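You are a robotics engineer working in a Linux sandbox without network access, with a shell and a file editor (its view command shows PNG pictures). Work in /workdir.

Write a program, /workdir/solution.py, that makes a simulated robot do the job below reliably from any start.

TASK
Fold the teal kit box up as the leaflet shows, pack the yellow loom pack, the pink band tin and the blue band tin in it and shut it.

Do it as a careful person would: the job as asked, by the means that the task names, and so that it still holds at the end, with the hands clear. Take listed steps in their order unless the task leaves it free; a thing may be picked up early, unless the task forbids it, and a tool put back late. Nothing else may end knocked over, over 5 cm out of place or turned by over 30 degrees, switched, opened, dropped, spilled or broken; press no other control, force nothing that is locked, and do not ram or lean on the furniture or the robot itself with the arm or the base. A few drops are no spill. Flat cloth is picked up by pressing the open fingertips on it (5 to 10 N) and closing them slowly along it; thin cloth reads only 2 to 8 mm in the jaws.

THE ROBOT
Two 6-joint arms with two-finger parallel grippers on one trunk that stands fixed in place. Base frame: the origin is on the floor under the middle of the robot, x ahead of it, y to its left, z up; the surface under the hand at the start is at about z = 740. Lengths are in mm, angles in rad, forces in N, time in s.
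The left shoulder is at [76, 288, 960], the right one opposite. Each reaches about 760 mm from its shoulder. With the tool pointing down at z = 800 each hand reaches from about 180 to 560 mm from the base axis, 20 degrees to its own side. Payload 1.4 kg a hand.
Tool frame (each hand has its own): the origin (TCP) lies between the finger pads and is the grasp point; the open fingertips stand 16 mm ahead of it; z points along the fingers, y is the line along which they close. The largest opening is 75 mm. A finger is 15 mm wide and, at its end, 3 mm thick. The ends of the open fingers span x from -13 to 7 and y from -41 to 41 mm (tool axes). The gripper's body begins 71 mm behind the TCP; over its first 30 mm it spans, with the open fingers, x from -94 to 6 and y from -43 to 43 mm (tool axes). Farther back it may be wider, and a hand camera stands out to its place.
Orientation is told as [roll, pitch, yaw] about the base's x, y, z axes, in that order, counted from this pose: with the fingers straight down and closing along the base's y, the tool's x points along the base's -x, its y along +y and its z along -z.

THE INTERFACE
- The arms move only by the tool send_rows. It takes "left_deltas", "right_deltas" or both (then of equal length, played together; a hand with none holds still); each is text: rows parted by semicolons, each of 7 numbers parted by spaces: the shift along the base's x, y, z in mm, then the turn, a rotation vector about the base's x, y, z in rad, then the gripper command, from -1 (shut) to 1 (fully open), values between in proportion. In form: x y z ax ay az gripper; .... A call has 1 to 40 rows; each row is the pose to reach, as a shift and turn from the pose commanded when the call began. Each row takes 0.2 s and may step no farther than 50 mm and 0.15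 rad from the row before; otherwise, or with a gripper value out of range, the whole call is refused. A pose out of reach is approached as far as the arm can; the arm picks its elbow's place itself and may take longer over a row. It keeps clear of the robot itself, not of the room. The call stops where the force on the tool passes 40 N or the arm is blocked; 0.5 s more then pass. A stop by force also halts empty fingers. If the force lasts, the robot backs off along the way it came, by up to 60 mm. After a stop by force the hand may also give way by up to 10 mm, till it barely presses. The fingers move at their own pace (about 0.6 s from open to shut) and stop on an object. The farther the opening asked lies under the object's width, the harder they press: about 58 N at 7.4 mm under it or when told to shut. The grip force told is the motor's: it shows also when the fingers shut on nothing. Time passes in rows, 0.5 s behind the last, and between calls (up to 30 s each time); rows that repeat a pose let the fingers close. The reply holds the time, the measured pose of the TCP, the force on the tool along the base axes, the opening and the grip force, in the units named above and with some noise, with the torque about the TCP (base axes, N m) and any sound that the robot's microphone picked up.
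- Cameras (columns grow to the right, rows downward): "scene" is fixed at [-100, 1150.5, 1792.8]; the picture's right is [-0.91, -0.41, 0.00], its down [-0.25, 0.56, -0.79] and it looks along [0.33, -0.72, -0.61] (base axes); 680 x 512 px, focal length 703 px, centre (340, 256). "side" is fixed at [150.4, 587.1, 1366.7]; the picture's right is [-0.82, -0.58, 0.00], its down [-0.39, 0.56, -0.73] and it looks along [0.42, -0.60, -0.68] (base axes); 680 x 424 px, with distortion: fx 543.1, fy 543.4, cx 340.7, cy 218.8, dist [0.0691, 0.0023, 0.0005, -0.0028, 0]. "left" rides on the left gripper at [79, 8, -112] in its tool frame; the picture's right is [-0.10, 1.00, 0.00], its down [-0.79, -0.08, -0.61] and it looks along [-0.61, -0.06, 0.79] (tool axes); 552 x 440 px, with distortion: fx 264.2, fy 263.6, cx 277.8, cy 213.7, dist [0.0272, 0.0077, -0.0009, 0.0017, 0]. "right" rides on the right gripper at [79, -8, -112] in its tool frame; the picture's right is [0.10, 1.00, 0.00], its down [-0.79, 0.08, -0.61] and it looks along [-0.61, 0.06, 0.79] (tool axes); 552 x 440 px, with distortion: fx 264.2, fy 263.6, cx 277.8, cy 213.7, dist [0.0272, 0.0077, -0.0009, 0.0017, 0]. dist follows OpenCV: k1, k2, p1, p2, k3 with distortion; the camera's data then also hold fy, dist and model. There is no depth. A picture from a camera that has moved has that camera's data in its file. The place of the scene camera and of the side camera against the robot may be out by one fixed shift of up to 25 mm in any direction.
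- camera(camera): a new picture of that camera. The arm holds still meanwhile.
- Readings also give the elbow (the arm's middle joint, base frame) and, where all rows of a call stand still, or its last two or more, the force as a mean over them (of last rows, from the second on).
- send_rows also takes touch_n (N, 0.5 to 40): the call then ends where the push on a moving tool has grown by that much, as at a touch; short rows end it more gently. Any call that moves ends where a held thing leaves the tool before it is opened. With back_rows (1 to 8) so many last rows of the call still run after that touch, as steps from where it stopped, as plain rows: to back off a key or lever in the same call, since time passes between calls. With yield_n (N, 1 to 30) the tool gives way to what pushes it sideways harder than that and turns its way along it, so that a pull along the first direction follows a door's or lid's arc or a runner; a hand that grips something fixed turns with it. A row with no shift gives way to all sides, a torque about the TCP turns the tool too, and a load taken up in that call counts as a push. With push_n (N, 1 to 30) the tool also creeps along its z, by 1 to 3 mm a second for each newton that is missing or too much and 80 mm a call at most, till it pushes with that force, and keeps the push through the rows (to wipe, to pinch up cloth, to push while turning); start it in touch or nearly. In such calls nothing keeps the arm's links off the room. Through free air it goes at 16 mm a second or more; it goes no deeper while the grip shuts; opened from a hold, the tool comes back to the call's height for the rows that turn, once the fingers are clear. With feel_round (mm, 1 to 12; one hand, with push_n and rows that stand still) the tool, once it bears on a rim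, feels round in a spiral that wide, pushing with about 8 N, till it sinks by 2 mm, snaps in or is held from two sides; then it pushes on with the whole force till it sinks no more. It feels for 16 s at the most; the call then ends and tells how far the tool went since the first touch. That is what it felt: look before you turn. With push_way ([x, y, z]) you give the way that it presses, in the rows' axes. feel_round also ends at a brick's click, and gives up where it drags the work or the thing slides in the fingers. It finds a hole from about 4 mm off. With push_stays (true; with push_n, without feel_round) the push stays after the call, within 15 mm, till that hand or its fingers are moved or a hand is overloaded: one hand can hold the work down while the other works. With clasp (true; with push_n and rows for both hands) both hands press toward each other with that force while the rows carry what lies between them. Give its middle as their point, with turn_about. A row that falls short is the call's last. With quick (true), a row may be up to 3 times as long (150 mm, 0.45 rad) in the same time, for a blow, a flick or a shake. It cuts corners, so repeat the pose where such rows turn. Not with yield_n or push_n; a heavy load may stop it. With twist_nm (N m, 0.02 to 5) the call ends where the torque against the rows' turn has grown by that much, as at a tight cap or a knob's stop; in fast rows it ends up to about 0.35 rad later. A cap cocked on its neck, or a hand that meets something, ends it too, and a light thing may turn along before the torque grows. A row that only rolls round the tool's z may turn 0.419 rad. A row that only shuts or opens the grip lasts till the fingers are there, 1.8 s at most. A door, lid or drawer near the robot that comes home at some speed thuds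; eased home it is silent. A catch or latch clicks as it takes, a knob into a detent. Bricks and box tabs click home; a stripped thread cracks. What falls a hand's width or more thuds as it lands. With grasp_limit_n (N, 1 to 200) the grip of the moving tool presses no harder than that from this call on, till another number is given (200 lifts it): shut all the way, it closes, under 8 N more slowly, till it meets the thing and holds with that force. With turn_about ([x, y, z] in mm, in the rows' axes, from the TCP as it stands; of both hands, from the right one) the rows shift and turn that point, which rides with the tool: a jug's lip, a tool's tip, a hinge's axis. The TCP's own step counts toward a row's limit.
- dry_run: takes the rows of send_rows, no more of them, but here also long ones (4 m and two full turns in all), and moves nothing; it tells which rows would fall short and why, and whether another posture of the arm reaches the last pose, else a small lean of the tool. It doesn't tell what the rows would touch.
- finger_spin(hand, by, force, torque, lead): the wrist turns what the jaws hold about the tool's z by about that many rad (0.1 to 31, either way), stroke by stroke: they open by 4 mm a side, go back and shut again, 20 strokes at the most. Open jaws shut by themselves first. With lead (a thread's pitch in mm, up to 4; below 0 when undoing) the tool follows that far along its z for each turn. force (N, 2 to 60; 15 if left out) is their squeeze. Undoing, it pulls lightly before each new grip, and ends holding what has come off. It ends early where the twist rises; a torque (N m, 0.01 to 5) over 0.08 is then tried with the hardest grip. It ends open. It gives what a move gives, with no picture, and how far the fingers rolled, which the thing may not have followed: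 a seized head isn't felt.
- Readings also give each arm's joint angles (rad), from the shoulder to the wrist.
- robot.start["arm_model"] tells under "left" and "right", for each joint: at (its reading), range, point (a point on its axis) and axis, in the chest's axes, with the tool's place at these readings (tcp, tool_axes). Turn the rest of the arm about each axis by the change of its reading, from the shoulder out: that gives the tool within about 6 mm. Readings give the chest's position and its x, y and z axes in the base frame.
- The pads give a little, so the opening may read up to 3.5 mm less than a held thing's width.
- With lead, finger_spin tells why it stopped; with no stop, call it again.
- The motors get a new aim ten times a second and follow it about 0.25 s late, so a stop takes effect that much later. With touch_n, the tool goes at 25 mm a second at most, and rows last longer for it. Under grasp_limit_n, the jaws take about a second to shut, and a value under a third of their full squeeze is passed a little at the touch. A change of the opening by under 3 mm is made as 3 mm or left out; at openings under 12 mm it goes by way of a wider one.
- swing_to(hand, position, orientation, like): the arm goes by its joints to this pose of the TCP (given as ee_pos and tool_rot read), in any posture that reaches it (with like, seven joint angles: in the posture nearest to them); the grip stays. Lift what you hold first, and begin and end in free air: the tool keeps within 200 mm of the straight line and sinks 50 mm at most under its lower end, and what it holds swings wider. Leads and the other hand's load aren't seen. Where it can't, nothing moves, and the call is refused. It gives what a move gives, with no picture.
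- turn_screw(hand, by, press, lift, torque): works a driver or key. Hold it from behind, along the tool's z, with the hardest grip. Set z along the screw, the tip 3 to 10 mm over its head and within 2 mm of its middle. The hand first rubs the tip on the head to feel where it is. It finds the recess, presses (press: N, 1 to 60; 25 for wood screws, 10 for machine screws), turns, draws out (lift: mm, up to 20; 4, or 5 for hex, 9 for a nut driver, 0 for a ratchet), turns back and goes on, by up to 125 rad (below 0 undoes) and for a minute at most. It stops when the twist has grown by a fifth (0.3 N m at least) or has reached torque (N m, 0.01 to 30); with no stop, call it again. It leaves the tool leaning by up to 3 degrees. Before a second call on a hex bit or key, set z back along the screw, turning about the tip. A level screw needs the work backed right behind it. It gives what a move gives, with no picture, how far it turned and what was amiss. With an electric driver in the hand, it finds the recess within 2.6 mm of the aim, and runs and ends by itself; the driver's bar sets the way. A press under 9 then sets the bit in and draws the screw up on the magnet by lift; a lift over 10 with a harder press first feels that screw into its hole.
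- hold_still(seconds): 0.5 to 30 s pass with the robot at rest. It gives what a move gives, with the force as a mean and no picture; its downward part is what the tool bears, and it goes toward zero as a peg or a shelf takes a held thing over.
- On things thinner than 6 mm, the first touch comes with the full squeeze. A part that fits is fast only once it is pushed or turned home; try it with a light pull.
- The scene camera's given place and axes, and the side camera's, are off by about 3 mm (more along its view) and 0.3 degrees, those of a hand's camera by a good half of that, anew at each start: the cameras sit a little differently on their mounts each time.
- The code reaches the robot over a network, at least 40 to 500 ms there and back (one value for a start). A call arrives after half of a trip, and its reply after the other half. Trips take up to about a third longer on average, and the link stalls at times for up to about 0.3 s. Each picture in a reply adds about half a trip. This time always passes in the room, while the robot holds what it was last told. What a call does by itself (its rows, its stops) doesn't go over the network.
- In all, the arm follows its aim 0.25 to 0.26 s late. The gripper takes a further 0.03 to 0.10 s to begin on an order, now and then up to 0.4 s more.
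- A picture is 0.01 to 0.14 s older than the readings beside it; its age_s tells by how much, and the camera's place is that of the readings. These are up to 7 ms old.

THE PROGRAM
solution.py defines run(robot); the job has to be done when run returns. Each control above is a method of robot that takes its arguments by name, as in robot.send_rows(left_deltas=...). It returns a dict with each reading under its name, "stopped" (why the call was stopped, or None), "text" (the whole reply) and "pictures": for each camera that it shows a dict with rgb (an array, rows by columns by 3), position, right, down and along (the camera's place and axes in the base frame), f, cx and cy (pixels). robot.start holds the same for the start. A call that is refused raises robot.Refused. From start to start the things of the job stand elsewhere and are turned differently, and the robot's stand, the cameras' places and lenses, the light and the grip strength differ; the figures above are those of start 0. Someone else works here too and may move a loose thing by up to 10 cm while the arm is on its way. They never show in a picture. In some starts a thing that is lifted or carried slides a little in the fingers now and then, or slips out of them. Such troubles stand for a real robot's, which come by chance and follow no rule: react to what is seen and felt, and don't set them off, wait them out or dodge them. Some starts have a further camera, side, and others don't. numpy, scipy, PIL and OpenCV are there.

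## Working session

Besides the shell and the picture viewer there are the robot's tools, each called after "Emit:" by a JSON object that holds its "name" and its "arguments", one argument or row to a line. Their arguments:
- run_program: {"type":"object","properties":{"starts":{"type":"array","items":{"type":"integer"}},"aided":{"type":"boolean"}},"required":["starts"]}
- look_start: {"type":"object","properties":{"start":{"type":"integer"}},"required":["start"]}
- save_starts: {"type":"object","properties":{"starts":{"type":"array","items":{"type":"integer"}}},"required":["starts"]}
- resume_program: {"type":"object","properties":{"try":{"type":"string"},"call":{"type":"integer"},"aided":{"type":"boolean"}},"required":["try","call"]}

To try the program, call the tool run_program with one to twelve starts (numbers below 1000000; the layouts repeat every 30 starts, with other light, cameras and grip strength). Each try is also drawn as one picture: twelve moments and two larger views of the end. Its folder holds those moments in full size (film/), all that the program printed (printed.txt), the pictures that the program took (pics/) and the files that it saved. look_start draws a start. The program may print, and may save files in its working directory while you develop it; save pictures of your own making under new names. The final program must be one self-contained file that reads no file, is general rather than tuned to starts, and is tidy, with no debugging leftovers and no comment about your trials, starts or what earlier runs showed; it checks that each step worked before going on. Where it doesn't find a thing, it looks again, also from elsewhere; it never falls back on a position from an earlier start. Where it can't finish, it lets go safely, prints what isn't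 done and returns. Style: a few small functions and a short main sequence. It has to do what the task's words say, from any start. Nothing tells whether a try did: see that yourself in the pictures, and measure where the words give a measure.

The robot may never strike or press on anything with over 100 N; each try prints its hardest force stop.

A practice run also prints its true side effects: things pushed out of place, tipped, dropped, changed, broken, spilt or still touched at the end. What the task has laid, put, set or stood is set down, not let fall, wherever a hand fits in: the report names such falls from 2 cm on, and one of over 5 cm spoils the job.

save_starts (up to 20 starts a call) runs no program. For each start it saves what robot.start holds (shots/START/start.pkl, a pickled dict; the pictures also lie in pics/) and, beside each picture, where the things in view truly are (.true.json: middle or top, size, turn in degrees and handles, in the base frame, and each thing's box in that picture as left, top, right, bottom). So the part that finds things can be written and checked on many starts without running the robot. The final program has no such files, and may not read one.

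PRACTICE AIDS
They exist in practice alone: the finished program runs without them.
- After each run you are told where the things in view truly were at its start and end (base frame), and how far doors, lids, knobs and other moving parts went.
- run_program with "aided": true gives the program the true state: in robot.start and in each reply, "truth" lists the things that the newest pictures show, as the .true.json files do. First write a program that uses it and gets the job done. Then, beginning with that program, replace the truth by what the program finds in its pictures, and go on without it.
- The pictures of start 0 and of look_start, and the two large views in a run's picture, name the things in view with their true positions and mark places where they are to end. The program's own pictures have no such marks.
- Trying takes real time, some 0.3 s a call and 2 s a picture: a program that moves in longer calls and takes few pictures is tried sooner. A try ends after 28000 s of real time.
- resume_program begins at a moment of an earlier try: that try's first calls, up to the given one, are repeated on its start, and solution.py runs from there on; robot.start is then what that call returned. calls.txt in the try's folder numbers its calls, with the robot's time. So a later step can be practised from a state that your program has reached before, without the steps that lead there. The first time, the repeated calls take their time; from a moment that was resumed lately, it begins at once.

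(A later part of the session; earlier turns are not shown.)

```bash
cd /workdir && cat src/f_sides.py src/g_lid.py src/h_goods.py src/y_main.py; cat solution.py
```

```text
# ---------------------------------------------------------------- the ears and the side walls

def fold_back_ear(rig, side):
    """Sweeps the ear round against its wall, with the fingertip low so that the wall stays up."""
    sweep = [hand(x, y, z, 0, out, front) for x, y, z, out, front in (
        (175, 100, 60, 35, 20), (114, 100, 14, 42, 18), (117, 58, 12, 42, 18), (114, 36, 11, 42, 20), (103, 20, 10, 40, 30),
        (86, 12, 9, 34, 40), (66, 15, 9, 26, 45), (52, 26, 9, 22, 45), (47, 38, 9, 22, 45))]
    rig.move(side, (hand(185, 0, 70, 45, 35, 15), 0, FREE), *sweep[:2], step=25, wait=0)
    rig.move(side, *sweep[2:-1], (sweep[-1], None, (0, 1, 0)), step=10, wait=2)
    rig.move(side, (hand(47, 12, 14, 0, 22, 45), None, FREE), hand(65, 0, 65, 0, 25, 40), step=15, wait=0)
    rig.folds["back ear", side] = 88


def fold_front_ear(rig, side):
    """Sweeps the ear round against the wall that the other hand holds."""
    sweep = [hand(x, y, z, yaw, 36, front) for x, y, z, yaw, front in (
        (160, -60, 80, 70, 8), (135, -97, 55, 70, 0), (112, -95, 22, 70, 0), (114, -55, 22, 70, 4), (112, -36, 22, 70, 8),
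        (101, -22, 22, 70, 12), (84, -15, 22, 72, 12), (64, -17, 22, 76, 12), (49, -25, 22, 80, 8), (42, -36, 22, 84, 5))]
    rig.move(side, (sweep[0], 0, FREE), *sweep[1:3], step=25, wait=0)
    rig.move(side, *sweep[3:-1], (sweep[-1], None, (-1, -2.5, 0)), step=10, wait=2)
    rig.move(side, (hand(44, -20, 30, 80, 36, 12), None, FREE), hand(70, -15, 75, 70, 36, 12), step=15, wait=0)
    rig.folds["front ear", side] = 88


def roll_side(rig, side):
    """Raises a side flap, rolls it over the ears and pinches the double wall together."""
    def inner(x, z, out, width=0, inward=0, up=0):
        return hand(x, -4, z, 0, out, 31) @ shift(0, -width / 2), width, (-inward, 0, up)

    def outer(x, z, out, width, up=0):
        return hand(x, -4, z, 0, out, 31) @ shift(0, width / 2), width, (0, 0, up)

    def under(wall, top):
        """A point of the inner wall's underside at these angles of the creases."""
        return (85.7 + 50 * cos(wall) + 4.7 * cos(wall + top / 2) + 30 * cos(wall + top),
                0.75 + 50 * sin(wall) + 4.7 * sin(wall + top / 2) + 30 * sin(wall + top))

    grip, rig.heard = rig.aim(-side), ""
    rig.move(side, inner(205, 70, 35), inner(205, 8, 45), step=25, wait=0)
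    rig.move(-side, (grip, None, FREE), shift(85, 0, 6) @ ry(5) @ shift(-85) @ grip, step=8)
    rig.move(side, inner(178, 7, 45), step=10, wait=0)
    rig.move(-side, grip, (grip, None, (0, 0, -15)), step=8)
    rig.move(side, inner(165, 25, 45), inner(*under(30, 18), 45, 0, 0.5, 0.5), inner(*under(50, 28), 42, 0, 1),
             inner(*under(70, 35), 35, 0, 1.3))
    rig.move(side, inner(*under(88, 45), 30, 20, 1.5, -0.5), inner(*under(91, 70), 30, 42, 1, -1.5),
             inner(53, 50, 30, 42, 0.5, -2), inner(55, 35, 20, 36, 0, -2), inner(64, 24, 8, 24, 0, -1.5), step=10)
    rig.move(side, outer(87, 22, -3, 17), outer(87, 22, 4, 12, 0.5), outer(86.5, 22, 12, 0, 0.5), outer(84, 22, 0, 0, -2),
             step=6, wait=2)
    if not 4 < rig.arms[side].opening < 7.5:
        raise Trouble("a side wall did not roll over")
    rig.box = rig.box @ shift(side * (rig.tip(side)[0, 3] - 83.3))
    if rig.box[1, 3] > 185:
        carry(rig, spot(385, 175, 10), side)
    # Leaning the shut fingers inward shears the inner wall down, so that its tabs enter their slots.
    rig.move(side, outer(84, 22, -16, 0, -5), step=6, wait=2)
    rig.move(side, outer(84, 22, -16, 0), outer(76, 22, -16, 26), outer(71, 26, 0, 26), outer(71, 70, 5, 26), step=15, wait=0)
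    rig.folds.update({("outer", side): 90, ("top", side): 90, ("inner", side): 90})


def lock_side(rig, side):
    """Presses on the top of a double wall till its tabs click into the floor; the other hand lets go."""
    def tip(z, force=0):
        return shift(83, 0, z) @ rz(30 if side == RIGHT else 0) @ hand(yaw=90, front=26), 0, (0, 0, -force)

    rig.move(side, tip(80), tip(60), step=20, wait=0)
    rig.move(side, tip(53), tip(53, 14), step=4)
    if "click" not in rig.heard:
        let_go(rig)
    if "click" not in rig.heard:
        # The ear of a back wall that leans holds the top up.
        behind = [hand(175, 100, 60, 0, 35, 20), hand(140, 100, 50, 0, 42, 14), hand(62, 90, 44, 0, 50, 3)]
        rig.move(-side, (behind[0], 0), *behind[1:], step=25, wait=0)
        rig.move(-side, hand(62, 64, 44, 0, 50, 3), (hand(62, 58, 44, 0, 50, 3), None, (0, -3.5, 0)), step=6)
        rig.move(side, tip(53, 5), tip(53, 14), tip(53, 5), tip(53, 24))
        rig.move(-side, (behind[2], None, FREE), *behind[1::-1], step=25, wait=0)
    lift_off(rig, side)
    rig.move(side, hand(*READY), step=30, wait=0)
    if "click" not in rig.heard:
        raise Trouble("the tabs of a side wall did not click")


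# ---------------------------------------------------------------- the lid

def lid_frame(lid):
    """z runs up the lid from its crease, y out of its outer face; at 0 it is upright, at 90 shut."""
    return shift(0, 51, 50.75) @ rx(lid)


def tuck_frame(lid, tuck):
    return lid_frame(lid) @ shift(0, 0, 99.6) @ rx(tuck)


def turn_wing(rig, side):
    """Pinches a straight wing and turns it forward."""
    def held(angle):
        return shift(77.2, 51) @ rz(-angle) @ hand(26, 0, 112, 90, np.interp(angle, (0, 135), (30, 20)))

    rig.move(side, (back(held(0), 70), 45, FREE), held(0), (held(0), 0), step=20, wait=2)
    if not 0.5 < rig.arms[side].opening < 3:
        raise Trouble("a wing is not between the fingers")
    rig.move(side, *map(held, (20, 45, 70, 90, 115, 135, 115, 90, 72)), (held(72), 30), back(held(72), 60))
    rig.folds["wing", side] = 70


def crease_wing(rig, side):
    """Squeezes a wing against the lid, from where it springs back to square."""
    def jaws(x, width, ahead=25):
        return hand(77.2 + x, 51 - ahead + width / 2, 105, 90, 45), width

    rig.move(side, (*jaws(75, 45), FREE), step=25, wait=0)
    rig.move(side, jaws(25, 45), jaws(-22, 45))
    rig.move(side, jaws(-22, 5, 4.5), step=6, wait=2)
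    rig.move(side, jaws(-22, 45), jaws(25, 45), jaws(75, 45), wait=0)
    rig.folds["wing", side] = 92


def fold_tuck(rig):
    """Pinches the tuck flap and turns it while it leads the lid back, where that stays open."""
    def held(lid, tuck):
        return tuck_frame(lid, tuck) @ hand(42, 0, 24, 90, 20)

    rig.move(RIGHT, (shift(110) @ held(0, 28), 70, FREE), held(0, 28), (held(0, 28), 0), step=20, wait=2)
    if not 0.5 < rig.arms[RIGHT].opening < 3:
        raise Trouble("the tuck flap is not between the fingers")
    rig.move(RIGHT, *[held(-90 * share, 28 + 112 * share) for share in np.linspace(0, 1, 8)[1:]])
    rig.move(RIGHT, held(-75, 117), held(-60, 95), held(-45, 72), (held(-45, 72), 30), back(held(-45, 72), 50))
    rig.folds.update({"lid": -44, "tuck": 70})


def shut_lid(rig):
    """Draws the lid forward by its tuck flap, leads that behind the front wall and presses the lid home."""
    turned = hand(yaw=90, out=29)

    def draw(lid, tuck, width=32, lean=20, along=27):
        return shift(*apply(tuck_frame(lid, tuck), (32, 1, along))) @ rx(lean) @ shift(0, width / 2 + 1.5) @ turned, width

    def cradle(lid, tuck, depth=25):
        half = (180 - tuck) / 2
        between = lid_frame(lid) @ shift(32, 0, 99.6) @ rx(-half) @ shift(0, 0, -depth * cos(half))
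        return between @ rx(max(0, 18 - lid + half)) @ turned, 50 * sin(half) + 3 * cos(half)

    def on_top(lid, width=54, lean=12, force=0):
        return shift(*apply(lid_frame(lid), (32, 1, 73))) @ rx(lean) @ shift(0, -width / 2) @ turned, width, (0, 0, -force)

    start = draw(rig.folds["lid"] - 12, 70)[0]
    rig.move(RIGHT, (shift(140, -70) @ start, 32, FREE), shift(130) @ start, start, step=25, wait=0)
    rig.move(RIGHT, draw(-44, 72), draw(-30, 78), draw(-15, 83), draw(0, 88), draw(10, 95))
    rig.move(RIGHT, draw(18, 105), draw(23, 120), draw(25, 135, 26, 18, 30), cradle(32, 130, 27), step=8, wait=2)
    let_go(rig)
    rig.move(RIGHT, cradle(40, 130), cradle(48, 130), cradle(58, 130), step=10)
    rig.move(RIGHT, cradle(66, 125), cradle(71, 120), step=8)
    rig.move(RIGHT, on_top(73, 48, 15), on_top(76), on_top(84), on_top(90, force=3), on_top(90, force=10), step=6)
    rig.move(RIGHT, on_top(90), on_top(80), on_top(60), shift(z=40) @ on_top(60)[0], wait=0)
    rig.folds.update({"lid": 90, "tuck": 90})


# ---------------------------------------------------------------- the goods

# For each thing: its hue, its least saturation, its length and width, and from where to where up it is coloured.
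GOODS = {"yellow loom pack": (52, 0.5, 70, 34, 0, 20), "pink band tin": (338, 0.2, 42, 42, 13, 19),
         "blue band tin": (220, 0.3, 42, 42, 13, 19)}
# For each thing: its x in the box, the hand's yaw there, and the least and most that it may lean there.
SLOTS = dict(zip(GOODS, ((0, 0, 5, 33), (-46, 90, 22, 32), (46, 90, 4, 12))))
BOARD = 8.0
CORNER = np.array([150.0, -580.0])


def top_view(view, height):
    """Hue, saturation and brightness at a height over the table, a pixel a mm; the table is white."""
    grey = view.rgb[::4, ::4].reshape(-1, 3) + 1
    grey = grey[(grey.min(1) > 0.7 * grey.max(1)) & (grey.mean(1) > np.median(grey))]
    x, y = np.mgrid[:600, :850] + CORNER[:, None, None]
    pixels = view.project(np.dstack([x, y, np.full_like(x, TABLE + height)])).astype(np.float32)
    flat = cv2.remap(view.rgb / np.median(grey, 0), pixels, None, cv2.INTER_LINEAR)
    return cv2.cvtColor(cv2.GaussianBlur(flat, (0, 0), 1), cv2.COLOR_RGB2HSV)


def find_thing(view, name, support=BOARD):
    """The pose of a thing's underside, y along its length, if the picture shows most of its outline."""
    hue, saturation, length, width, low, high = GOODS[name]
    hsv = top_view(view, support + high)
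    off = np.abs((hsv[..., 0] - hue + 180) % 360 - 180)
    mask = np.float32((off < (11 if length > width else 20)) & (hsv[..., 1] > saturation) & (hsv[..., 2] > 0.1))
    blobs, best = cv2.GaussianBlur(mask, (0, 0), 14), (0.6 if length > width else 0.3, None)
    if length > width:
        rim, turns = np.array(symmetric([(width / 2, -length / 2), (width / 2, length / 2)])), range(0, 180, 3)
    else:
        rim, turns = np.array([(cos(angle), sin(angle)) for angle in range(0, 360, 10)]) * width / 2, [0]
    for _ in range(3):
        peak = cv2.minMaxLoc(blobs)[3]
        cv2.circle(blobs, peak, 55, 0, -1)
        around, middle = cv2.getRectSubPix(mask, (201, 201), peak), CORNER + peak[::-1]
        skirt = (view.pose[:2, 3] - middle) * (high - low) / (view.pose[2, 3] - TABLE - support - low)
        for turn in turns:
            top = rim @ rz(turn)[:2, :2].T + 70
            hull = cv2.convexHull(np.int32(np.vstack([top, top + skirt])[:, ::-1] * 8))
            shape = cv2.fillConvexPoly(np.zeros((141, 141), np.float32), hull, 1, shift=3)
            kernel = cv2.GaussianBlur(shape, (0, 0), 2) - cv2.GaussianBlur(shape, (0, 0), 5)
            _, score, _, at = cv2.minMaxLoc(cv2.matchTemplate(around, kernel / (kernel * shape).sum(), cv2.TM_CCORR))
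            if score > best[0]:
                best = score, shift(*(middle + at[::-1] - 30), TABLE + support) @ rz(turn)
    if DEBUG: print(name[:4], round(best[0], 2), end=' ')
    return best[1]


DEBUG = False


def find_goods(rig, *names):
    """Looks over the right of the table, from one place after another, till all of these are seen."""
    found = {}
    for x, y, yaw, front in ((350, -250, 0, 20), (380, -140, 20, 20), (360, -380, -10, 15), (310, -200, 0, 0),
                             (480, -200, 20, 25), (310, -350, 0, 0), (480, -330, 0, 25)):
        rig.move(RIGHT, (inv(rig.box) @ spot(x, y) @ hand(0, 0, 140, yaw, 0, front), 75, FREE), step=35, wait=2)
        view = rig.view(RIGHT)
        seen = {name: find_thing(view, name) for name in names if name not in found}
        found.update({name: place for name, place in seen.items() if place is not None})
        if len(found) == len(names):
            return found
    raise Trouble("not found: the " + " and the ".join(name for name in names if name not in found))


def grip_on(rig, name, place):
    """The hand's pose on a thing: leaning as it will in the box, with the camera clear of the trunk."""
    arm, (length, width) = rig.arms[RIGHT], GOODS[name][2:4]
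    easy = arm.reach(spot(380, -200, -25) @ hand(z=40, front=15), arm.q)
    for lean in sorted(range(-20, 46, 5), key=lambda lean: abs(lean - np.mean(SLOTS[name][2:]))):
        grips = [place @ rz(turn) @ hand(z=4, front=lean) for turn in range(0, 360, 180 if length > width else 15)]
        grips = [grip for grip in grips if apply(grip, [(83, -8, -138), (-44, 0, -250)])[:, 0].min() > 205]
        postures = [(arm.reach(shift(z=62) @ grip, easy, 0.1), arm.reach(grip, easy, 0.1), grip) for grip in grips]
        options = [(norm(q - easy), grip) for above, q, grip in postures if above is not None and q is not None]
        if options:
            return inv(rig.box) @ min(options, key=lambda option: option[0])[1]
    raise Trouble(f"the {name} is out of reach")


def take(rig, name, place):
    """Goes over a thing, looks again from there till it is where it was thought to be, and grips it gently."""
    width = GOODS[name][3]
    for _ in range(4):
        grip = grip_on(rig, name, place)
        rig.move(RIGHT, (shift(z=60) @ grip, width + 28, FREE), step=30, wait=2)
        expected, place = place, find_thing(rig.view(RIGHT), name)
        if place is None:
            place = find_goods(rig, name)[name]
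        elif norm(difference(place, expected)[0]) < 15:
            break
    else:
        raise Trouble(f"the {name} is not seen clearly")
    grip = grip_on(rig, name, place)
    rig.move(RIGHT, shift(z=30) @ grip, grip, step=8)
    if not width - 7 < rig.grasp(RIGHT, 10) < width + 4:
        raise Trouble(f"the {name} is not between the fingers")


def put(rig, name):
    """Carries the held thing in front of the lid's wing into the box and sets it down."""
    x, yaw, least, most = SLOTS[name]
    lean = np.clip(-np.degrees(np.arcsin(rig.aim(RIGHT)[2, 0])), least, most)
    slot = shift(x, 3) @ rz(yaw) @ hand(z=CARD + 3, front=lean)
    over, beside = shift(z=64) @ slot, shift(185 - x, -20, 60) @ slot
    rig.move(RIGHT, shift(z=45) @ rig.aim(RIGHT), wait=0)
    rig.move(RIGHT, beside, shift(0, -15) @ over, over, step=20)
    rig.move(RIGHT, shift(z=6) @ slot, (slot, None, (0, 0, -2)), step=7)
    rig.move(RIGHT, (slot, rig.arms[RIGHT].opening + 14, FREE), slot, slot, shift(z=40) @ slot, shift(0, -15) @ over, beside,
             step=20, wait=0, grasp_limit_n=200)


# ---------------------------------------------------------------- the job

def raise_walls(rig, free):
    x, y = rig.box[:2, 3]
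    home = np.clip(free + 275, 80, 240)
    bring(rig, spot(max(min(x - 8, 325), x - 85), np.clip(y + 20, 0, max(home, 180)), 9))
    start_back_wall(rig, spot(max(385, x - 31), home, 3 + (home - 60) * 0.04))
    start_front_wall(rig)
    fold_back_wall(rig)
    look(rig, LEFT, "front", "back")
    raise_front_wall(rig)


def make_side(rig, side, y):
    hold(rig, -side)
    if side == LEFT:
        carry(rig, spot(390, max(y, 90), 0))
    look(rig, side)
    fold_back_ear(rig, side)
    fold_front_ear(rig, side)
    roll_side(rig, side)
    lock_side(rig, side)


def make_lid(rig, y):
    hold(rig, RIGHT)
    crease_wing(rig, LEFT)
    stand_aside(rig, LEFT)
    hold(rig, LEFT)
    carry(rig, spot(np.interp(y, (90, 120), (375, 355)), y, 4))
    turn_wing(rig, RIGHT)
    crease_wing(rig, RIGHT)
    fold_tuck(rig)


def pack(rig):
    let_go(rig)
    look(rig, RIGHT, "lid")
    places = find_goods(rig, *GOODS)
    for name in GOODS:
        take(rig, name, places[name])
        put(rig, name)


def close(rig):
    hold(rig, LEFT)
    carry(rig, spot(398, rig.box[1, 3], 0))
    shut_lid(rig)
    stand_aside(rig, LEFT, RIGHT)
import sys;sys.path.insert(0,'/workdir/dev')
from h import *
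AFTER.update(free_blank='scene',bring='',start_back_wall='scene',start_front_wall='scene',fold_back_wall='scene',raise_front_wall='scene',fold_front_ear='scene',roll_side='scene',lock_side='scene',crease_wing='scene',fold_tuck='scene',shut_lid='scene',put='',take='')
OPT['truthfix']=1;lib.DEBUG=not FAKE
@main
def run(robot):
    g=begin(robot)
    survey(g)
    if not FAKE: anchor(g)
    P=find_goods(g,*GOODS);g.free=max(p[1,3] for p in P.values());free_blank(g,P);stand_aside(g,RIGHT)
    raise_walls(g,g.free);y=np.clip(g.free+165,60,120);make_side(g,RIGHT,y);make_side(g,LEFT,y);make_lid(g,y);pack(g);close(g)
    look(g,LEFT,'lid')
```

```bash
cd /workdir && cat dev/h.py dev/lib.py dev/lg.py dev/tr.py dev/bx.py dev/pm.py; ls dev; cat dev/fk.py
```

```text
"""development harness: logging, saved states, kinematic fake"""
import pickle,glob,os,sys,atexit,traceback
import lib
from lib import *
import boxm,body,util,kin
SH={'front':'fw','back':'bw','lid':'l','tuck':'tf'}
for s,c in((-1,'l'),(1,'r')): SH.update({(n,s):c+k for n,k in(('front ear','fe'),('back ear','be'),('wing','lw'),('outer','ow'),('top','wt'),('inner','iw'))})
LONG={v:k for k,v in SH.items()}
class Proxy:
    def __init__(s,robot): s.r=robot;s.start=robot.start;s.Refused=robot.Refused;s.n=0;s.truth={};s.A={};s.note(robot.start)
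    def note(s,r):
        s.A={}
        for t in r.get('truth') or []:
            s.truth[t['name']]=t
            if 'now' in t: s.A[''.join(w[0] for w in t['name'][13:].split())]=t['now']
    def __getattr__(s,k):
        def f(**a):
            r=getattr(s.r,k)(**a)
            if k=='dry_run':
                s.n+=1
                if 'fall short' in r['text']: print('   ! dry',r['text'][:250])
                return r
            s.n+=1;s.last=r
            if k=='camera': s.note(r)
            else:
                odd=[l for l in r['text'].split('\n') if l.strip() and not l.startswith(('left_','right_','chest','clock','left joints','right joints','stops so far'))]
                if odd: print('   !',s.n,' / '.join(odd)[:220])
            return r
        return f
def save(g):
    if not FAKE: pickle.dump(({k:v for k,v in vars(g).items() if k!='robot'},g.robot.n,g.robot.truth),open(f'st{g.robot.n}.pkl','wb'))
FAKE=bool(os.environ.get('FAKE'))
WATCH={}
class Dev(Rig):
    def together(g,*a,**k):
        save(g);Rig.together(g,*a,**k);save(g)
        f=sys._getframe(1)
        while 'a_core' in f.f_code.co_filename: f=f.f_back
        if not FAKE and f.f_code.co_name in WATCH:
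            for s in a[0]: say(g,s,f'{f.f_code.co_name}:{f.f_lineno}')
            if WATCH[f.f_code.co_name]: see(g,*[list(a[0])[0] if c=='own' else c for c in WATCH[f.f_code.co_name].split()])
    def view(g,c):
        save(g);v=Rig.view(g,c);save(g)
        if not FAKE and c in NAME: pickle.dump((v.pose,g.box,g.folds,g.robot.last.get('truth'),g.robot.last['pictures'],getattr(g,'world',None)),open(f'v{g.robot.n}.pkl','wb'))
        return v
def load(state):
    return pickle.load(open(glob.glob(f'/workdir/runs/{state[0]:03d}*'+(f'start{state[2]}' if len(state)>2 else ''))[0]+f'/st{state[1]}.pkl','rb'))
def begin(robot,state=None):
    p=Proxy(robot)
    if state: g=Dev.__new__(Dev);d,p.n,p.truth=load(state);vars(g).update(d);g.robot=p
    else: g=Dev(p)
    if FAKE: robot.attach(g,state)
    return g
def felt(g,s):
    a=g.arms[s];e=(a.solve(a.command,a.q)[0]-a.q)*a.STIFFNESS-a.drift*a.FRICTION;SG=np.array([.4,.6,.7,.06,.06,.05])
    return g.box[:3,:3].T@np.linalg.lstsq(a.levers(a.q)/SG[:,None],e/SG,rcond=None)[0]*(s,1,1)
def say(g,s,msg=''):
    if not FAKE: print(f'[{g.robot.n}]',msg,NAME[s][0],'aim',g.aim(s)[:3,3],'at',g.tip(s)[:3,3],'F',felt(g,s),'w',g.arms[s].opening)
def true_box(g):
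    B=util.boxT(g.robot.truth['teal kit box']);B[2,3]-=1;return B
def anchor(g): g.world=g.box@inv(true_box(g))
def report(g,only=None):
    if FAKE: return
    if 'teal kit box' not in g.robot.truth: return print()
    T=inv(g.box)@getattr(g,'world',np.eye(4))@true_box(g)
    print(f'[{g.robot.n}] box',T[:3,3].round(),round(heading(T)),'tilt',g.robot.truth['teal kit box']['tilt'],' '.join(f'{k}={v:.0f}' for k,v in sorted(g.robot.A.items()) if abs(v)>2.5 and (only is None or k in only.split())))
def see(g,*cs,only=None):
    A={}
    if FAKE: return
    for c in cs or ('side',): g.view(c);A.update(g.robot.A)
    g.robot.A=A;report(g,only)
class Fake:
    class Refused(Exception): pass
    def __init__(s,n):
        s.start=util.start(n);s.n=n;s.t=0;s.start['truth']=list(util.truth(n).values());s.g=None
        s.mount={k:inv(kin.read(s.start,k))@View(s.start['pictures'][k]).pose for k in NAME.values()}
        s.K={k:kin.Kin(s.start['arm_model'][k]) for k in NAME.values()};s.worst={}
    def attach(s,g,state):
        s.g=g;s.T={a.name:a.command for a in g.arms.values()};s.q={a.name:a.q for a in g.arms.values()};s.w={a.name:a.width for a in g.arms.values()}
        lib.Arm.lag=lambda *a:0;lib.Arm.learn=lambda a,*b:a.sightings.append(0) or 0
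        for a in g.arms.values(): s.T[a.name]=a.command=a.planned=a.chain(a.goal)[0];s.q[a.name]=a.goal
    def out(s):
        o=dict(stopped=None,text='clock '+os.environ.get('CLICK','click'))
        for h in NAME.values():
            j=np.zeros(7);j[kin.JI]=s.q[h]
            o.update({h+'_ee_pos':s.T[h][:3,3],h+'_tool_rot':Rotation.from_matrix(s.T[h][:3,:3]@kin.R0).as_euler('xyz'),h+'_joint angles':j,h+'_grip_width':max(s.w[h],5.7 if any(f.name=='roll_side' for f in traceback.extract_stack()) else 1.2)})
        return o
    def send_rows(s,**k):
        g=s.g;R={h:np.array([r.split() for r in k[h+'_deltas'].split(';')],float) for h in NAME.values() if h+'_deltas' in k};C=dict(s.T);m=[999]*4;hit={}
        for i in range(len(next(iter(R.values())))):
            s.t+=.2
            for h in R:
                r=R[h][i];T=pose(r[3:6])@C[h];T[:3,3]=C[h][:3,3]+r[:3];a=g.arms[LEFT if h=='left' else RIGHT]
                assert steps(T,s.T[h],50,.15)==1 and abs(r[6])<=1
                s.T[h]=T;s.q[h]=a.solve(T,s.q[h])[0];s.w[h]=(r[6]+1)*37.5;m[3]=min(m[3],np.degrees(s.K[h].margin(s.q[h]).min()))
                if os.environ.get('HIT'):
                    for kk,d in boxm.near(inv(g.box)@a.tcp(s.q[h]),s.w[h],-a.side,{SH[n]:v for n,v in g.folds.items()},('floor',)).items():
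                        if kk[1][0]!='f' or os.environ['HIT']=='2': hit[(h[0],)+kk]=min(hit.get((h[0],)+kk,99),d)
            S=[body.spheres(s.K[a.name],s.q[a.name]+a.error[:6],s.w[a.name],-a.side) for a in g.arms.values()]
            m[:3]=np.minimum(m[:3],[body.gap(*S),min(map(body.beam,S)),min((a[22:,2]-a[22:,3]).min() for a in S)-740])
        s.t+=.7;f=sys._getframe()
        while f and not(f.f_code.co_filename.endswith('.py') and ('/src/' in f.f_code.co_filename and 'a_core' not in f.f_code.co_filename or 'solution' in f.f_code.co_filename or '/tmp/' in f.f_code.co_filename)): f=f.f_back
        where=f'{f.f_code.co_name}:{f.f_lineno}'
        bad=' '.join(f'{n}{v:.0f}' for n,v,l in zip(('arms','beam','table','joint'),m,(25,33,8,4)) if v<l)+''.join(f" {'/'.join(k)}:{d:.0f}" for k,d in hit.items())
        k_=where+'lr'[list(R)[0]=='right']
        if bad and bad not in s.worst.get(k_,''): s.worst[k_]=(s.worst.get(k_,'')+' '+bad).strip()
        return s.out()
    def camera(s,camera):
        g=s.g;p=dict(s.start['pictures'][camera]);v=View(p)
        if camera in s.T:
            a=g.arms[LEFT if camera=='left' else RIGHT];T=s.T[camera]@s.mount[camera];p.update(position=T[:3,3],right=T[:3,0],down=T[:3,1],along=T[:3,2]);v.pose=a.camera(s.q[camera],s.mount[camera])
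        im=np.full(p['rgb'].shape,200,np.uint8);at=v.project(placed(g.box@panel_frames(g.folds),OWNER,SAMPLES[:,0]))
        for i in range(len(PANELS)): cv2.fillPoly(im,[np.int32(at[OWNER==i]*8)],(30,110,115),shift=3)
        p['rgb']=cv2.GaussianBlur(im,(0,0),.7);return dict(pictures={camera:p},text='')
    def hold_still(s,seconds): return s.out()
    def dry_run(s,**k): return dict(text='')
def loc(g,s,*loose):
    n=look(g,s,*[LONG[k] for k in loose])
    if not FAKE: print('locate',n,{k:round(g.folds[LONG[k]]) for k in loose});report(g)
def ymin(g):
    return np.clip(max(t['centre'][1] for k,t in g.robot.truth.items() if k.endswith(('tin','pack')) and not k.startswith('goal'))+272,80,240)
AFTER={};OPT={}
def _wrap(n):
    f=getattr(lib,n)
    def w(g,*a,**k):
        if not FAKE and n in AFTER: print(f'[{g.robot.n}] >',n,*[x for x in a if isinstance(x,(int,str))])
        r=f(g,*a,**k)
        if not FAKE and n=='look': print('   look',a,r,{SH[x]:round(g.folds[x]) for x in a[1:]},end=' ');report(g)
        if not FAKE and n=='look' and hasattr(g,'world') and OPT.get('truthfix'):
            T=g.world@true_box(g);T=spot(T[0,3],T[1,3],heading(T)+90)
            if steps(T,g.box,6,.06)>1: print('   TRUTHFIX');g.box=T
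        if not FAKE and AFTER.get(n): see(g,*AFTER[n].split())
        if not FAKE: save(g)
        return r
    setattr(lib,n,w);globals()[n]=w
for _n,_f in list(vars(lib).items()):
    if type(_f).__name__=='function' and _f.__code__.co_varnames[:1]==('rig',) and _n not in ('seen_from','grip_on'): _wrap(_n)
if FAKE:
    _truth={}
    def _find(v,k,support=8): t=_truth[k];return shift(*t['centre'][:2],748)@rz(t['yaw']+90)
    lib.find_thing=_find
    lib.Rig.grasp=lambda g,s,f:(g.move(s,(g.aim(s),36)),36)[1]
    _init=Fake.__init__
    def _i(s,n): _init(s,n);_truth.update(util.truth(n))
    Fake.__init__=_i

def main(f):
    """prints go to log.txt; only lines printed with out() and the result reach the reply"""
    def run(robot):
        if FAKE: return f(robot)
        import time
        sys.stdout=open('log.txt','w',buffering=1)
        try: f(robot);e='finished'
        except Exception as x:
            traceback.print_exc(file=sys.stdout)
            e=f'{type(x).__name__} {x} '+' '.join(f'{t.name}:{t.lineno}' for t in traceback.extract_tb(x.__traceback__) if ('/src/' in t.filename and 'a_core' not in t.filename) or 'solution' in t.filename)
        sys.stdout.close();sys.stdout=sys.__stdout__;print(e)
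    return run
import glob as _g
for _f in sorted(_g.glob('/workdir/src/[a-y]_*.py')): exec(compile(open(_f).read(),_f,'exec'))
np.set_printoptions(precision=1,suppress=True,linewidth=200)
"""python3 dev/lg.py run [start] [pattern] : condensed logs"""
import sys,glob,re
for d in sorted(glob.glob(f'/workdir/runs/{sys.argv[1]}_start'+(sys.argv[2] if len(sys.argv)>2 and sys.argv[2]!='-' else '*'))):
    print('==',d.split('_')[-1]);out=[]
    for l in open(d+'/log.txt'):
        if l.startswith('Traceback'): break
        if len(sys.argv)>3 and not re.search(sys.argv[3],l): continue
        l=re.sub(r' (tilt 0|[lr](wt=9[45]|iw=8[45]|ow=(89|90)|[fb]e=(89|90))|fw=(89|90))(?= |$)','',l.strip());l=re.sub(r'\[ *(-?\d+)\. +(-?\d+)\. +-?0\.\]',r'\1,\2',l).replace('-0','0').replace('box ','').replace(' {}','').replace("'",'')
        out.append(l)
    print(' | '.join(out))
"""python3 dev/tr.py run start from to : aims and tips in the box frame"""
import os,sys;os.environ['FAKE']='1';sys.path.insert(0,'/workdir/dev')
from h import *
run,st,a,b=map(int,sys.argv[1:5]);last={}
for n in range(a,b+1):
    try: d,_,tr=load((run,n,st))
    except FileNotFoundError: continue
    g=Dev.__new__(Dev);vars(g).update(d)
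    for s in NAME:
        k=g.arms[s].command.tobytes()
        if last.get(s)!=k: print(n,NAME[s][0],'aim',g.aim(s)[:3,3],'at',g.tip(s)[:3,3],'F',felt(g,s),'w',g.arms[s].opening)
        last[s]=k
"""python3 dev/bx.py run start from to : the estimated and true box pose whenever it changes"""
import os,sys;os.environ['FAKE']='1';sys.path.insert(0,'/workdir/dev')
from h import *
run,st,a,b=map(int,sys.argv[1:5]);last=None
for n in range(a,b+1):
    try: d,_,tr=load((run,n,st))
    except FileNotFoundError: continue
    B=d['box'];t=tr['teal kit box'];k=(*B[:2,3].round(1),round(heading(B)+90,1),*t['centre'][:2],t['yaw']+90)
    if k!=last: print(n,'est',*k[:3],'true',*k[3:])
    last=k
"""python3 dev/pm.py run:start:call ... : the picture of that camera call (or the next one); run:start:fN a film frame"""
import sys,os;sys.path.insert(0,'/workdir/dev')
from util import *
ims=[]
for a in sys.argv[1:]:
    r,s,n=a.split(':');d=glob.glob(f'/workdir/runs/{r}_start{s}')[0]
    if n[0]=='f':
        im=cv2.imread(sorted(glob.glob(d+'/film/*.png'))[int(n[1:])])[:,:,::-1];ims.append(cv2.resize(im,(int(340*im.shape[1]/im.shape[0]),340),interpolation=cv2.INTER_AREA));continue
    fs=[f for f in sorted(glob.glob(d+'/pics/*.png'),key=lambda f:int(f.split('/')[-1].split('_')[0])) if not f.split('/')[-1].startswith('000')]
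    calls=[int(l.split()[0].rstrip(':.')) for l in open(d+'/calls.txt') if 'camera' in l]
    calls=calls[-len(fs):];fs=fs[-len(calls):]
    i=[i for i,c in enumerate(calls) if c>=int(n)];i=i[0] if i else -1;f=fs[i];p=loadpic(f);im=p['rgb']
    if p['f']<300: im=im[::-1,::-1][100:].copy()
    else:
        c=proj(p,camT(p),np.array(eval(os.environ.get('C','[390,130,790.]'))));dd=np.linalg.norm(p['position']-[345,20,770]);r_=int(p['f']/dd*float(os.environ.get('R',290)))
        im=cv2.resize(cv2.getRectSubPix(im,(2*r_,int(2*r_*340/552)),tuple(map(float,c))),(552,340),interpolation=cv2.INTER_CUBIC)
    cv2.putText(im,f'{s} {calls[i]}',(3,14),0,.5,(255,255,0),1);ims.append(im)
montage(ims,min(3,len(ims)),'/workdir/pics/a.png',float(os.environ.get('F',.75)))
__pycache__
avg.npy
body.py
boxm.py
bx.py
cal.py
cal_fit.pkl
calfit.py
calmod.py
calobs.pkl
e_walls_old.txt
ed.py
fake.py
fk.py
flat.py
fliptest.py
h.py
half.npy
kin.py
lg.py
lib.py
maps.py
outline.py
pm.py
reach.py
refine.py
rig0.py
rig1.py
show.py
steps.py
steps_old.py
tr.py
util.py
"""python3 dev/fk.py 0,1,2 : kinematic check of solution.py"""
import os,sys,runpy,traceback;os.environ['FAKE']='1';sys.path.insert(0,'/workdir/dev')
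from h import *
os.makedirs('/tmp/fk',exist_ok=True);os.chdir('/tmp/fk')
for n in (range(30) if sys.argv[1]=='all' else eval('['+sys.argv[1]+']')):
    r=Fake(n)
    try: runpy.run_path(sys.argv[2] if len(sys.argv)>2 else '/workdir/solution.py')['run'](r);e='ok'
    except Trouble as x: e='FAIL '+str(x)+' '+' '.join(f'{t.name}:{t.lineno}' for t in traceback.extract_tb(x.__traceback__) if ('/src/' in t.filename and 'a_core' not in t.filename) or 'solution' in t.filename)
    print(n,e,round(r.t),'s',*[f'| {k} {v}' for k,v in r.worst.items()],flush=True)
```

```bash
cd /workdir && python3 dev/lg.py 105 | cut -c1-260
```

```text
== start20
calibrated -1 9 1.9 | calibrated 1 9 1.1 | look (-1,) 281 [63] -2,7 1 | still [ 2.3 -1.5  0. ] | yell 0.87 pink 0.3 blue 0.59 pink 0.3 pink 0.3 pink 0.7 [75] > free_blank | [76] 0,0 0 | [78] > bring | look (-1,) 303 [89] 2,1 0 | look (-1,) 310 [100] 2,1 0 | lo
== start27
calibrated -1 9 1.6 | calibrated 1 9 1.5 | look (-1,) 319 [63] -2,0 0 | still [ 0.8 0.1  0. ] | yell 0.83 pink 0.66 blue 0.54 [66] > free_blank | look (-1,) 388 [83] 0,0 0 | look (-1,) 368 [100] 0,0 0 | [101] 0,0 0 | [103] > bring | look (-1,) 339 [114] -1,0 0
== start30
calibrated -1 9 1.2 | calibrated 1 9 1.3 | look (-1,) 308 [63] 2,6 0 | still [ 0.9 0.8  0. ] | yell 0.88 pink 0.67 blue 0.59 [66] > free_blank | look (-1,) 345 [83] 0,0 0 | look (-1,) 355 [100] 1,1 1 | look (-1,) 345 [117] 0,0 0
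== start35
calibrated -1 9 1.8 | calibrated 1 9 1.3 | look (-1,) 375 [63] 0,-2 1 | still [ 0.8 0.9  0. ] | yell 0.6 pink 0.82 blue 0.65 yell 0.81 [69] > free_blank | [70] 0,0 0 | [72] > bring | look (-1,) 330 [83] 0,1 0 | [83] > start_back_wall | [128] 0,-4 1 bw=34 llw=4
== start36
calibrated -1 9 1.1 | calibrated 1 9 1.8 | look (-1,) 272 [63] 4,6 0 | still [ 0.6 0.1  0. ] | yell 0.6 pink 0.32 blue 0.3 yell 0.6 blue 0.3 yell 0.6 blue 0.3 yell 0.65 blue 0.57 [75] > free_blank | look (-1,) 278 [92] 0,0 0 | look (-1,) 277 [109] 0,0 1 | look
== start41
calibrated -1 9 2.4 | calibrated 1 9 1.3 | look (-1,) 355 [63] 4,-2 -1 | still [ 0.8 0.4  0. ] | yell 0.82 pink 0.84 blue 0.7 [66] > free_blank | look (-1,) 404 [83] 1,-1 0 | look (-1,) 385 [100] 0,-1 0 | look (-1,) 371 [117] 0,-1 0
== start44
calibrated -1 9 1.4 | calibrated 1 9 1.4 | look (-1,) 335 [63] -7,3 0 | still [ 0.4 0.6  0. ] | yell 0.84 pink 0.63 blue 0.59 [66] > free_blank | [67] 0,0 0 | [69] > bring | look (-1,) 331 [80] 1,0 1 | look (-1,) 328 [91] 0,0 0 | [91] > start_back_wall | [136]
== start59
calibrated -1 9 1.5 | calibrated 1 9 1.7 | look (-1,) 337 [63] -2,4 0 | still [ 0.6 0.6  0. ] | yell 0.85 pink 0.3 blue 0.7 pink 0.3 pink 0.3 [72] > free_blank | [73] 0,0 0 | [75] > bring | look (-1,) 337 [86] 0,0 0 | look (-1,) 331 [97] 1,-1 0 | [97] > start_
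```

```bash
cd /workdir && python3 dev/lg.py 105 20; python3 dev/lg.py 105 27; python3 dev/lg.py 105 59; python3 dev/lg.py 105 35
```

```text
== start20
calibrated -1 9 1.9 | calibrated 1 9 1.1 | look (-1,) 281 [63] -2,7 1 | still [ 2.3 -1.5  0. ] | yell 0.87 pink 0.3 blue 0.59 pink 0.3 pink 0.3 pink 0.7 [75] > free_blank | [76] 0,0 0 | [78] > bring | look (-1,) 303 [89] 2,1 0 | look (-1,) 310 [100] 2,1 0 | look (-1,) 309 [111] 2,1 -1 | [111] > start_back_wall | [156] 4,-3 0 bw=35 llw=47 | [156] > start_front_wall | [191] 5,-3 0 bw=28 fw=21 lfe=45 | [191] > fold_back_wall | [218] 4,-3 0 lfe=33 llw=37 rbe=-27 | look (-1, front, back) 243 {fw: 21, bw: 94} [221] 0,1 -1 lfe=33 llw=37 rbe=-27 | [221] > raise_front_wall | [236] 0,5 -1 bw=93 lfe=34 llw=37 rbe=-27 | look (1,) 184 [239] 2,-1 0 bw=93 lbe=-27 lfe=34 llw=37 | [245] > fold_front_ear 1 | [252] 1,-1 0 bw=85 lfe=34 rbe=91 rfe=92 | [252] > roll_side 1 | ! 268 heard: click | ! dry right hand would fall short: row 5 (row 5: the arm would meet the other arm; short by 9.0 mm and 0.0 rad; another posture of the arm reaches the last pose)
== start27
calibrated -1 9 1.6 | calibrated 1 9 1.5 | look (-1,) 319 [63] -2,0 0 | still [ 0.8 0.1  0. ] | yell 0.83 pink 0.66 blue 0.54 [66] > free_blank | look (-1,) 388 [83] 0,0 0 | look (-1,) 368 [100] 0,0 0 | [101] 0,0 0 | [103] > bring | look (-1,) 339 [114] -1,0 0 | [114] > start_back_wall | [159] 0,-5 2 bw=32 llw=46 | [159] > start_front_wall | [194] -4,-4 2 fw=21 lfe=46 | [194] > fold_back_wall | [221] -4,-4 2 lfe=35 llw=38 rbe=-18 | look (-1, front, back) 274 {fw: 20, bw: 92} [224] -1,1 -1 lfe=35 llw=38 rbe=-18 | [224] > raise_front_wall | ! 230 the right forearm leant on something, up to 8 N | [239] -1,2 -2 bw=91 lfe=36 llw=38 rbe=-18 | look (1,) 248 [242] -2,-3 -1 bw=91 lbe=-18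 lfe=36 llw=38 | [248] > fold_front_ear 1 | [255] -1,-2 0 lfe=36 rfe=91 | [255] > roll_side 1 | ! 273 heard: click | [276] 1,2 1 lfe=36 riw=88 rwt=92 | [276] > lock_side 1 | [285] 1,2 1 bw=88 lbe=-16 lfe=36 llw=38 rwt=92 | look (1,) 245 [290] 1,2 -1 lbe=-16 lfe=36 llw=38 rwt=92 | look (-1,) 207 [301] 0,0 -1 bw=88 llw=38 riw=87 rwt=92 | [307] > fold_front_ear -1 | [314] 1,0 -1 lfe=91 llw=52 riw=87 rwt=92 | [314] > roll_side -1 | ! 328 stopped in row 5 (right hand): the force on the tool passed its limit at 40 N (the readings are from after the stop); the commanded pose is now the measured one
== start59
calibrated -1 9 1.5 | calibrated 1 9 1.7 | look (-1,) 337 [63] -2,4 0 | still [ 0.6 0.6  0. ] | yell 0.85 pink 0.3 blue 0.7 pink 0.3 pink 0.3 [72] > free_blank | [73] 0,0 0 | [75] > bring | look (-1,) 337 [86] 0,0 0 | look (-1,) 331 [97] 1,-1 0 | [97] > start_back_wall | [142] 6,-6 3 bw=36 llw=46 | [142] > start_front_wall | [177] -3,-6 3 bw=29 fw=22 lfe=46 | [177] > fold_back_wall | [204] -3,-6 3 lfe=34 llw=36 rbe=-26 | look (-1, front, back) 278 {fw: 21, bw: 94} [207] 0,-1 0 lbe=-26 lfe=34 llw=36 rbe=-26 | [207] > raise_front_wall | [222] 0,0 -1 bw=94 lfe=35 llw=36 rbe=-26 | look (1,) 225 [225] 0,-4 0 bw=94 lbe=-26 lfe=35 llw=36 | [231] > fold_front_ear 1 | [238] 0,-4 0 lfe=35 rbe=93 rfe=93 | [238] > roll_side 1 | ! 244 stopped in row 3 (right hand): the force on the tool passed its limit at 40 N (the readings are from after the stop); the commanded pose is now the measured one
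== start35
calibrated -1 9 1.8 | calibrated 1 9 1.3 | look (-1,) 375 [63] 0,-2 1 | still [ 0.8 0.9  0. ] | yell 0.6 pink 0.82 blue 0.65 yell 0.81 [69] > free_blank | [70] 0,0 0 | [72] > bring | look (-1,) 330 [83] 0,1 0 | [83] > start_back_wall | [128] 0,-4 1 bw=34 llw=46 | [128] > start_front_wall | [163] -2,-4 1 bw=33 fw=21 lfe=46 | [163] > fold_back_wall | [188] -3,-4 1 lfe=31 llw=36 rbe=-30 | look (-1, front, back) 237 {fw: 17, bw: 94} [191] -1,-1 -1 lfe=31 llw=36 rbe=-30 | [191] > raise_front_wall | [206] -1,4 -3 bw=93 fw=88 lfe=31 rbe=-30 | look (1,) 192 [209] 0,-2 -1 bw=93 fw=88 lbe=-30 lfe=31 llw=36 | [215] > fold_front_ear 1 | [222] 0,-1 0 fw=88 lfe=31 rbe=91 rfe=92 | [222] > roll_side 1 | ! 238 heard: click | [241] 0,-1 2 bw=88 lfe=31 | [241] > lock_side 1 | [250] 0,-1 2 bw=88 lbe=-30 lfe=31 llw=36 | look (1,) 171 [255] 1,1 0 lbe=-30 lfe=31 llw=36 | look (-1,) 234 [266] 1,0 -1 bw=88 llw=36 | [272] > fold_front_ear -1 | [279] 1,0 -1 lfe=92 llw=52 | [279] > roll_side -1 | ! 295 heard: click | [298] 1,1 -1 tilt 1 fw=91 llw=81 | [298] > lock_side -1 | [307] 0,1 -1 bw=90 l=-5 llw=81 | [307] > crease_wing -1 | [316] 0,1 -1 bw=90 llw=92 | look (-1,) 334 [323] 2,-1 -1 l=-3 llw=92 | [337] > crease_wing 1 | [346] 0,2 -1 llw=92 rlw=92 | [346] > fold_tuck | [353] 0,2 -1 bw=89 l=-44 llw=92 rlw=92 tf=72 | look (1, lid) 231 {l: -50} [358] 1,-1 -1 llw=92 rlw=92 | yell 0.6 pink 0.82 blue 0.66 yell 0.8 [364] > take yellow loom pack | yell 0.86 [373] > put yellow loom pack | ! 381 heard: crack | [381] > take pink band tin | pink 0.76 [390] > put pink band tin | [398] > take blue band tin | blue 0.68 [407] > put blue band tin | look (-1,) 370 [418] 0,-2 -1 llw=90 rlw=92 | [426] > shut_lid | [443] 2,-2 -1 bw=91 l=91 rlw=92 tf=88 | look (-1, lid) 452 {l: 81} [448] 0,1 0 bw=91 l=91 llw=90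 rlw=92 tf=88
```

```bash
cd /workdir && python3 dev/tr.py 105 35 364 383; grep -n "" runs/105_start35/calls.txt | sed -n '372,383p' | cut -c1-200; ls runs/105_start35 | grep -v pkl; cat runs/105_start35/printed.txt | tail -30 | cut -c1-400
```

```text
364 l aim [188.1 -26.1 110. ] at [187.8 -25.7 111.5] F [-0.3  0.3 -1. ] w 18.8
364 r aim [201.9 -12.1 140. ] at [201.8 -11.5 140. ] F [-0.  -0.1  0.2] w 75.2
366 r aim [199.6 237.8  72. ] at [200.  237.9  72.4] F [-0.1  0.2 -0.1] w 62.0
369 r aim [205.1 244.4  12. ] at [205.  245.6  16.3] F [ 0.2 -0.  -0.9] w 62.0
371 r aim [205.1 244.4  12. ] at [207.2 246.1  16. ] F [-0.2 -0.1 -0.9] w 33.2
375 r aim [205.1 244.4  57. ] at [207.9 243.   52.9] F [-0.5  0.5  0.9] w 33.2
377 r aim [ 0.   3.  68.5] at [-0.1  0.9 68.3] F [-0.   0.4 -0.3] w 33.2
379 r aim [0.  3.  4.5] at [1.3 1.2 7.5] F [-0.2  1.  -3.6] w 33.2
381 r aim [185.  -17.   64.5] at [185.  -17.7  63.8] F [ 0.2 -0.5  0.4] w 46.8
383 r aim [338.3 176.2  72. ] at [338.8 175.2  73. ] F [ 0.  -0.2 -0.5] w 70.8
372:372 513.6 s dry_run
373:373 514.5 s send_rows
374:374 514.6 s dry_run
375:375 516.1 s send_rows
376:376 516.2 s dry_run
377:377 522.1 s send_rows
378:378 522.3 s dry_run
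379:379 525.2 s send_rows
380:380 525.4 s dry_run
381:381 530.3 s send_rows
382:382 530.6 s dry_run
383:383 533.5 s send_rows
calls.txt
film
film.png
log.txt
pics
printed.txt
solution.py
finished
```

```bash
cd /workdir && python3 dev/tr.py 105 59 236 246; python3 dev/tr.py 105 27 312 329; python3 dev/tr.py 105 20 252 272;  python3 dev/pm.py 105:59:f10 105:59:f11 105:59:238 105:27:f11 105:20:f11 105:35:381
```

```text
237 l aim [ 49.9 -55.1  33. ] at [ 48.7 -55.7  34. ] F [ -0.1   0.3 -15.6] w 1.4
237 r aim [ 70. -15.  75.] at [ 69.5 -14.8  74.4] F [0.1 0.1 0.4] w 0.0
240 r aim [205.  -4.   8.] at [204.6  -3.6   8.3] F [ 0.3 -0.4 -0.4] w 0.0
242 l aim [ 52.9 -55.1  41.9] at [ 51.6 -54.3  42.5] F [ 0.7 -0.3  0.6] w 1.4
313 l aim [ 70. -15.  75.] at [ 69.1 -17.   75.3] F [ 0.1  0.1 -0.1] w 0.0
313 r aim [ 53.  -51.5  38. ] at [ 56.4 -56.7  33.6] F [  0.5  -0.2 -13.7] w 1.4
316 l aim [205.  -4.   8.] at [203.4  -5.3   8.5] F [ 0.6 -0.6  0.8] w 0.0
318 r aim [ 56.5 -51.5  46.6] at [ 58.6 -53.6  44.9] F [-0.6  0.2  0.2] w 1.4
320 l aim [178.  -4.   7.] at [177.8  -5.7   6.5] F [-0.4  0.6 -0.6] w 0.0
322 r aim [ 53.  -51.5  38. ] at [ 58.8 -56.4  33.6] F [ -1.2   0.2 -15. ] w 1.4
324 l aim [95.2 -4.  81.4] at [94.4 -4.8 82.4] F [-1.8  0.9 -1.6] w 0.0
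326 l aim [75.9 -4.  22.3] at [71.9 -1.7 23.9] F [ 0.6 -0.1 -1.1] w 24.0
252 l aim [ 47.2 -57.2  33. ] at [ 46.5 -57.6  34. ] F [ -0.3   0.3 -15.8] w 1.5
252 r aim [ 70. -15.  75.] at [ 70.7 -15.5  73.6] F [ 0.5 -0.3  0.2] w 0.0
254 r aim [205.  -4.   8.] at [205.   -5.6   6.6] F [ 0.3 -0.3  0.3] w 0.0
256 l aim [ 50.3 -57.2  42.2] at [ 49.5 -53.8  44.5] F [-0.4 -0.3 -0.8] w 1.5
258 r aim [178.  -4.   7.] at [179.4  -2.6   6.4] F [-0.2 -0.2 -0.1] w 0.0
260 l aim [ 47.2 -57.2  33. ] at [ 48.4 -57.   33.9] F [ -1.1   0.4 -16.8] w 1.5
262 r aim [95.2 -4.  81.4] at [91.9 -3.9 81.2] F [ 1.1 -1.5  1.8] w 0.0
264 r aim [75.9 -4.  22.3] at [72.9 -5.  24.2] F [ 0.3  0.5 -2.3] w 24.6
266 r aim [85.8 -4.  22. ] at [83.3 -4.1 23. ] F [ 0.2  0.1 -2.5] w 5.7
268 r aim [84. -4. 22.] at [83.6 -5.7 22.7] F [ 1.   0.8 -3.6] w 11.1
```

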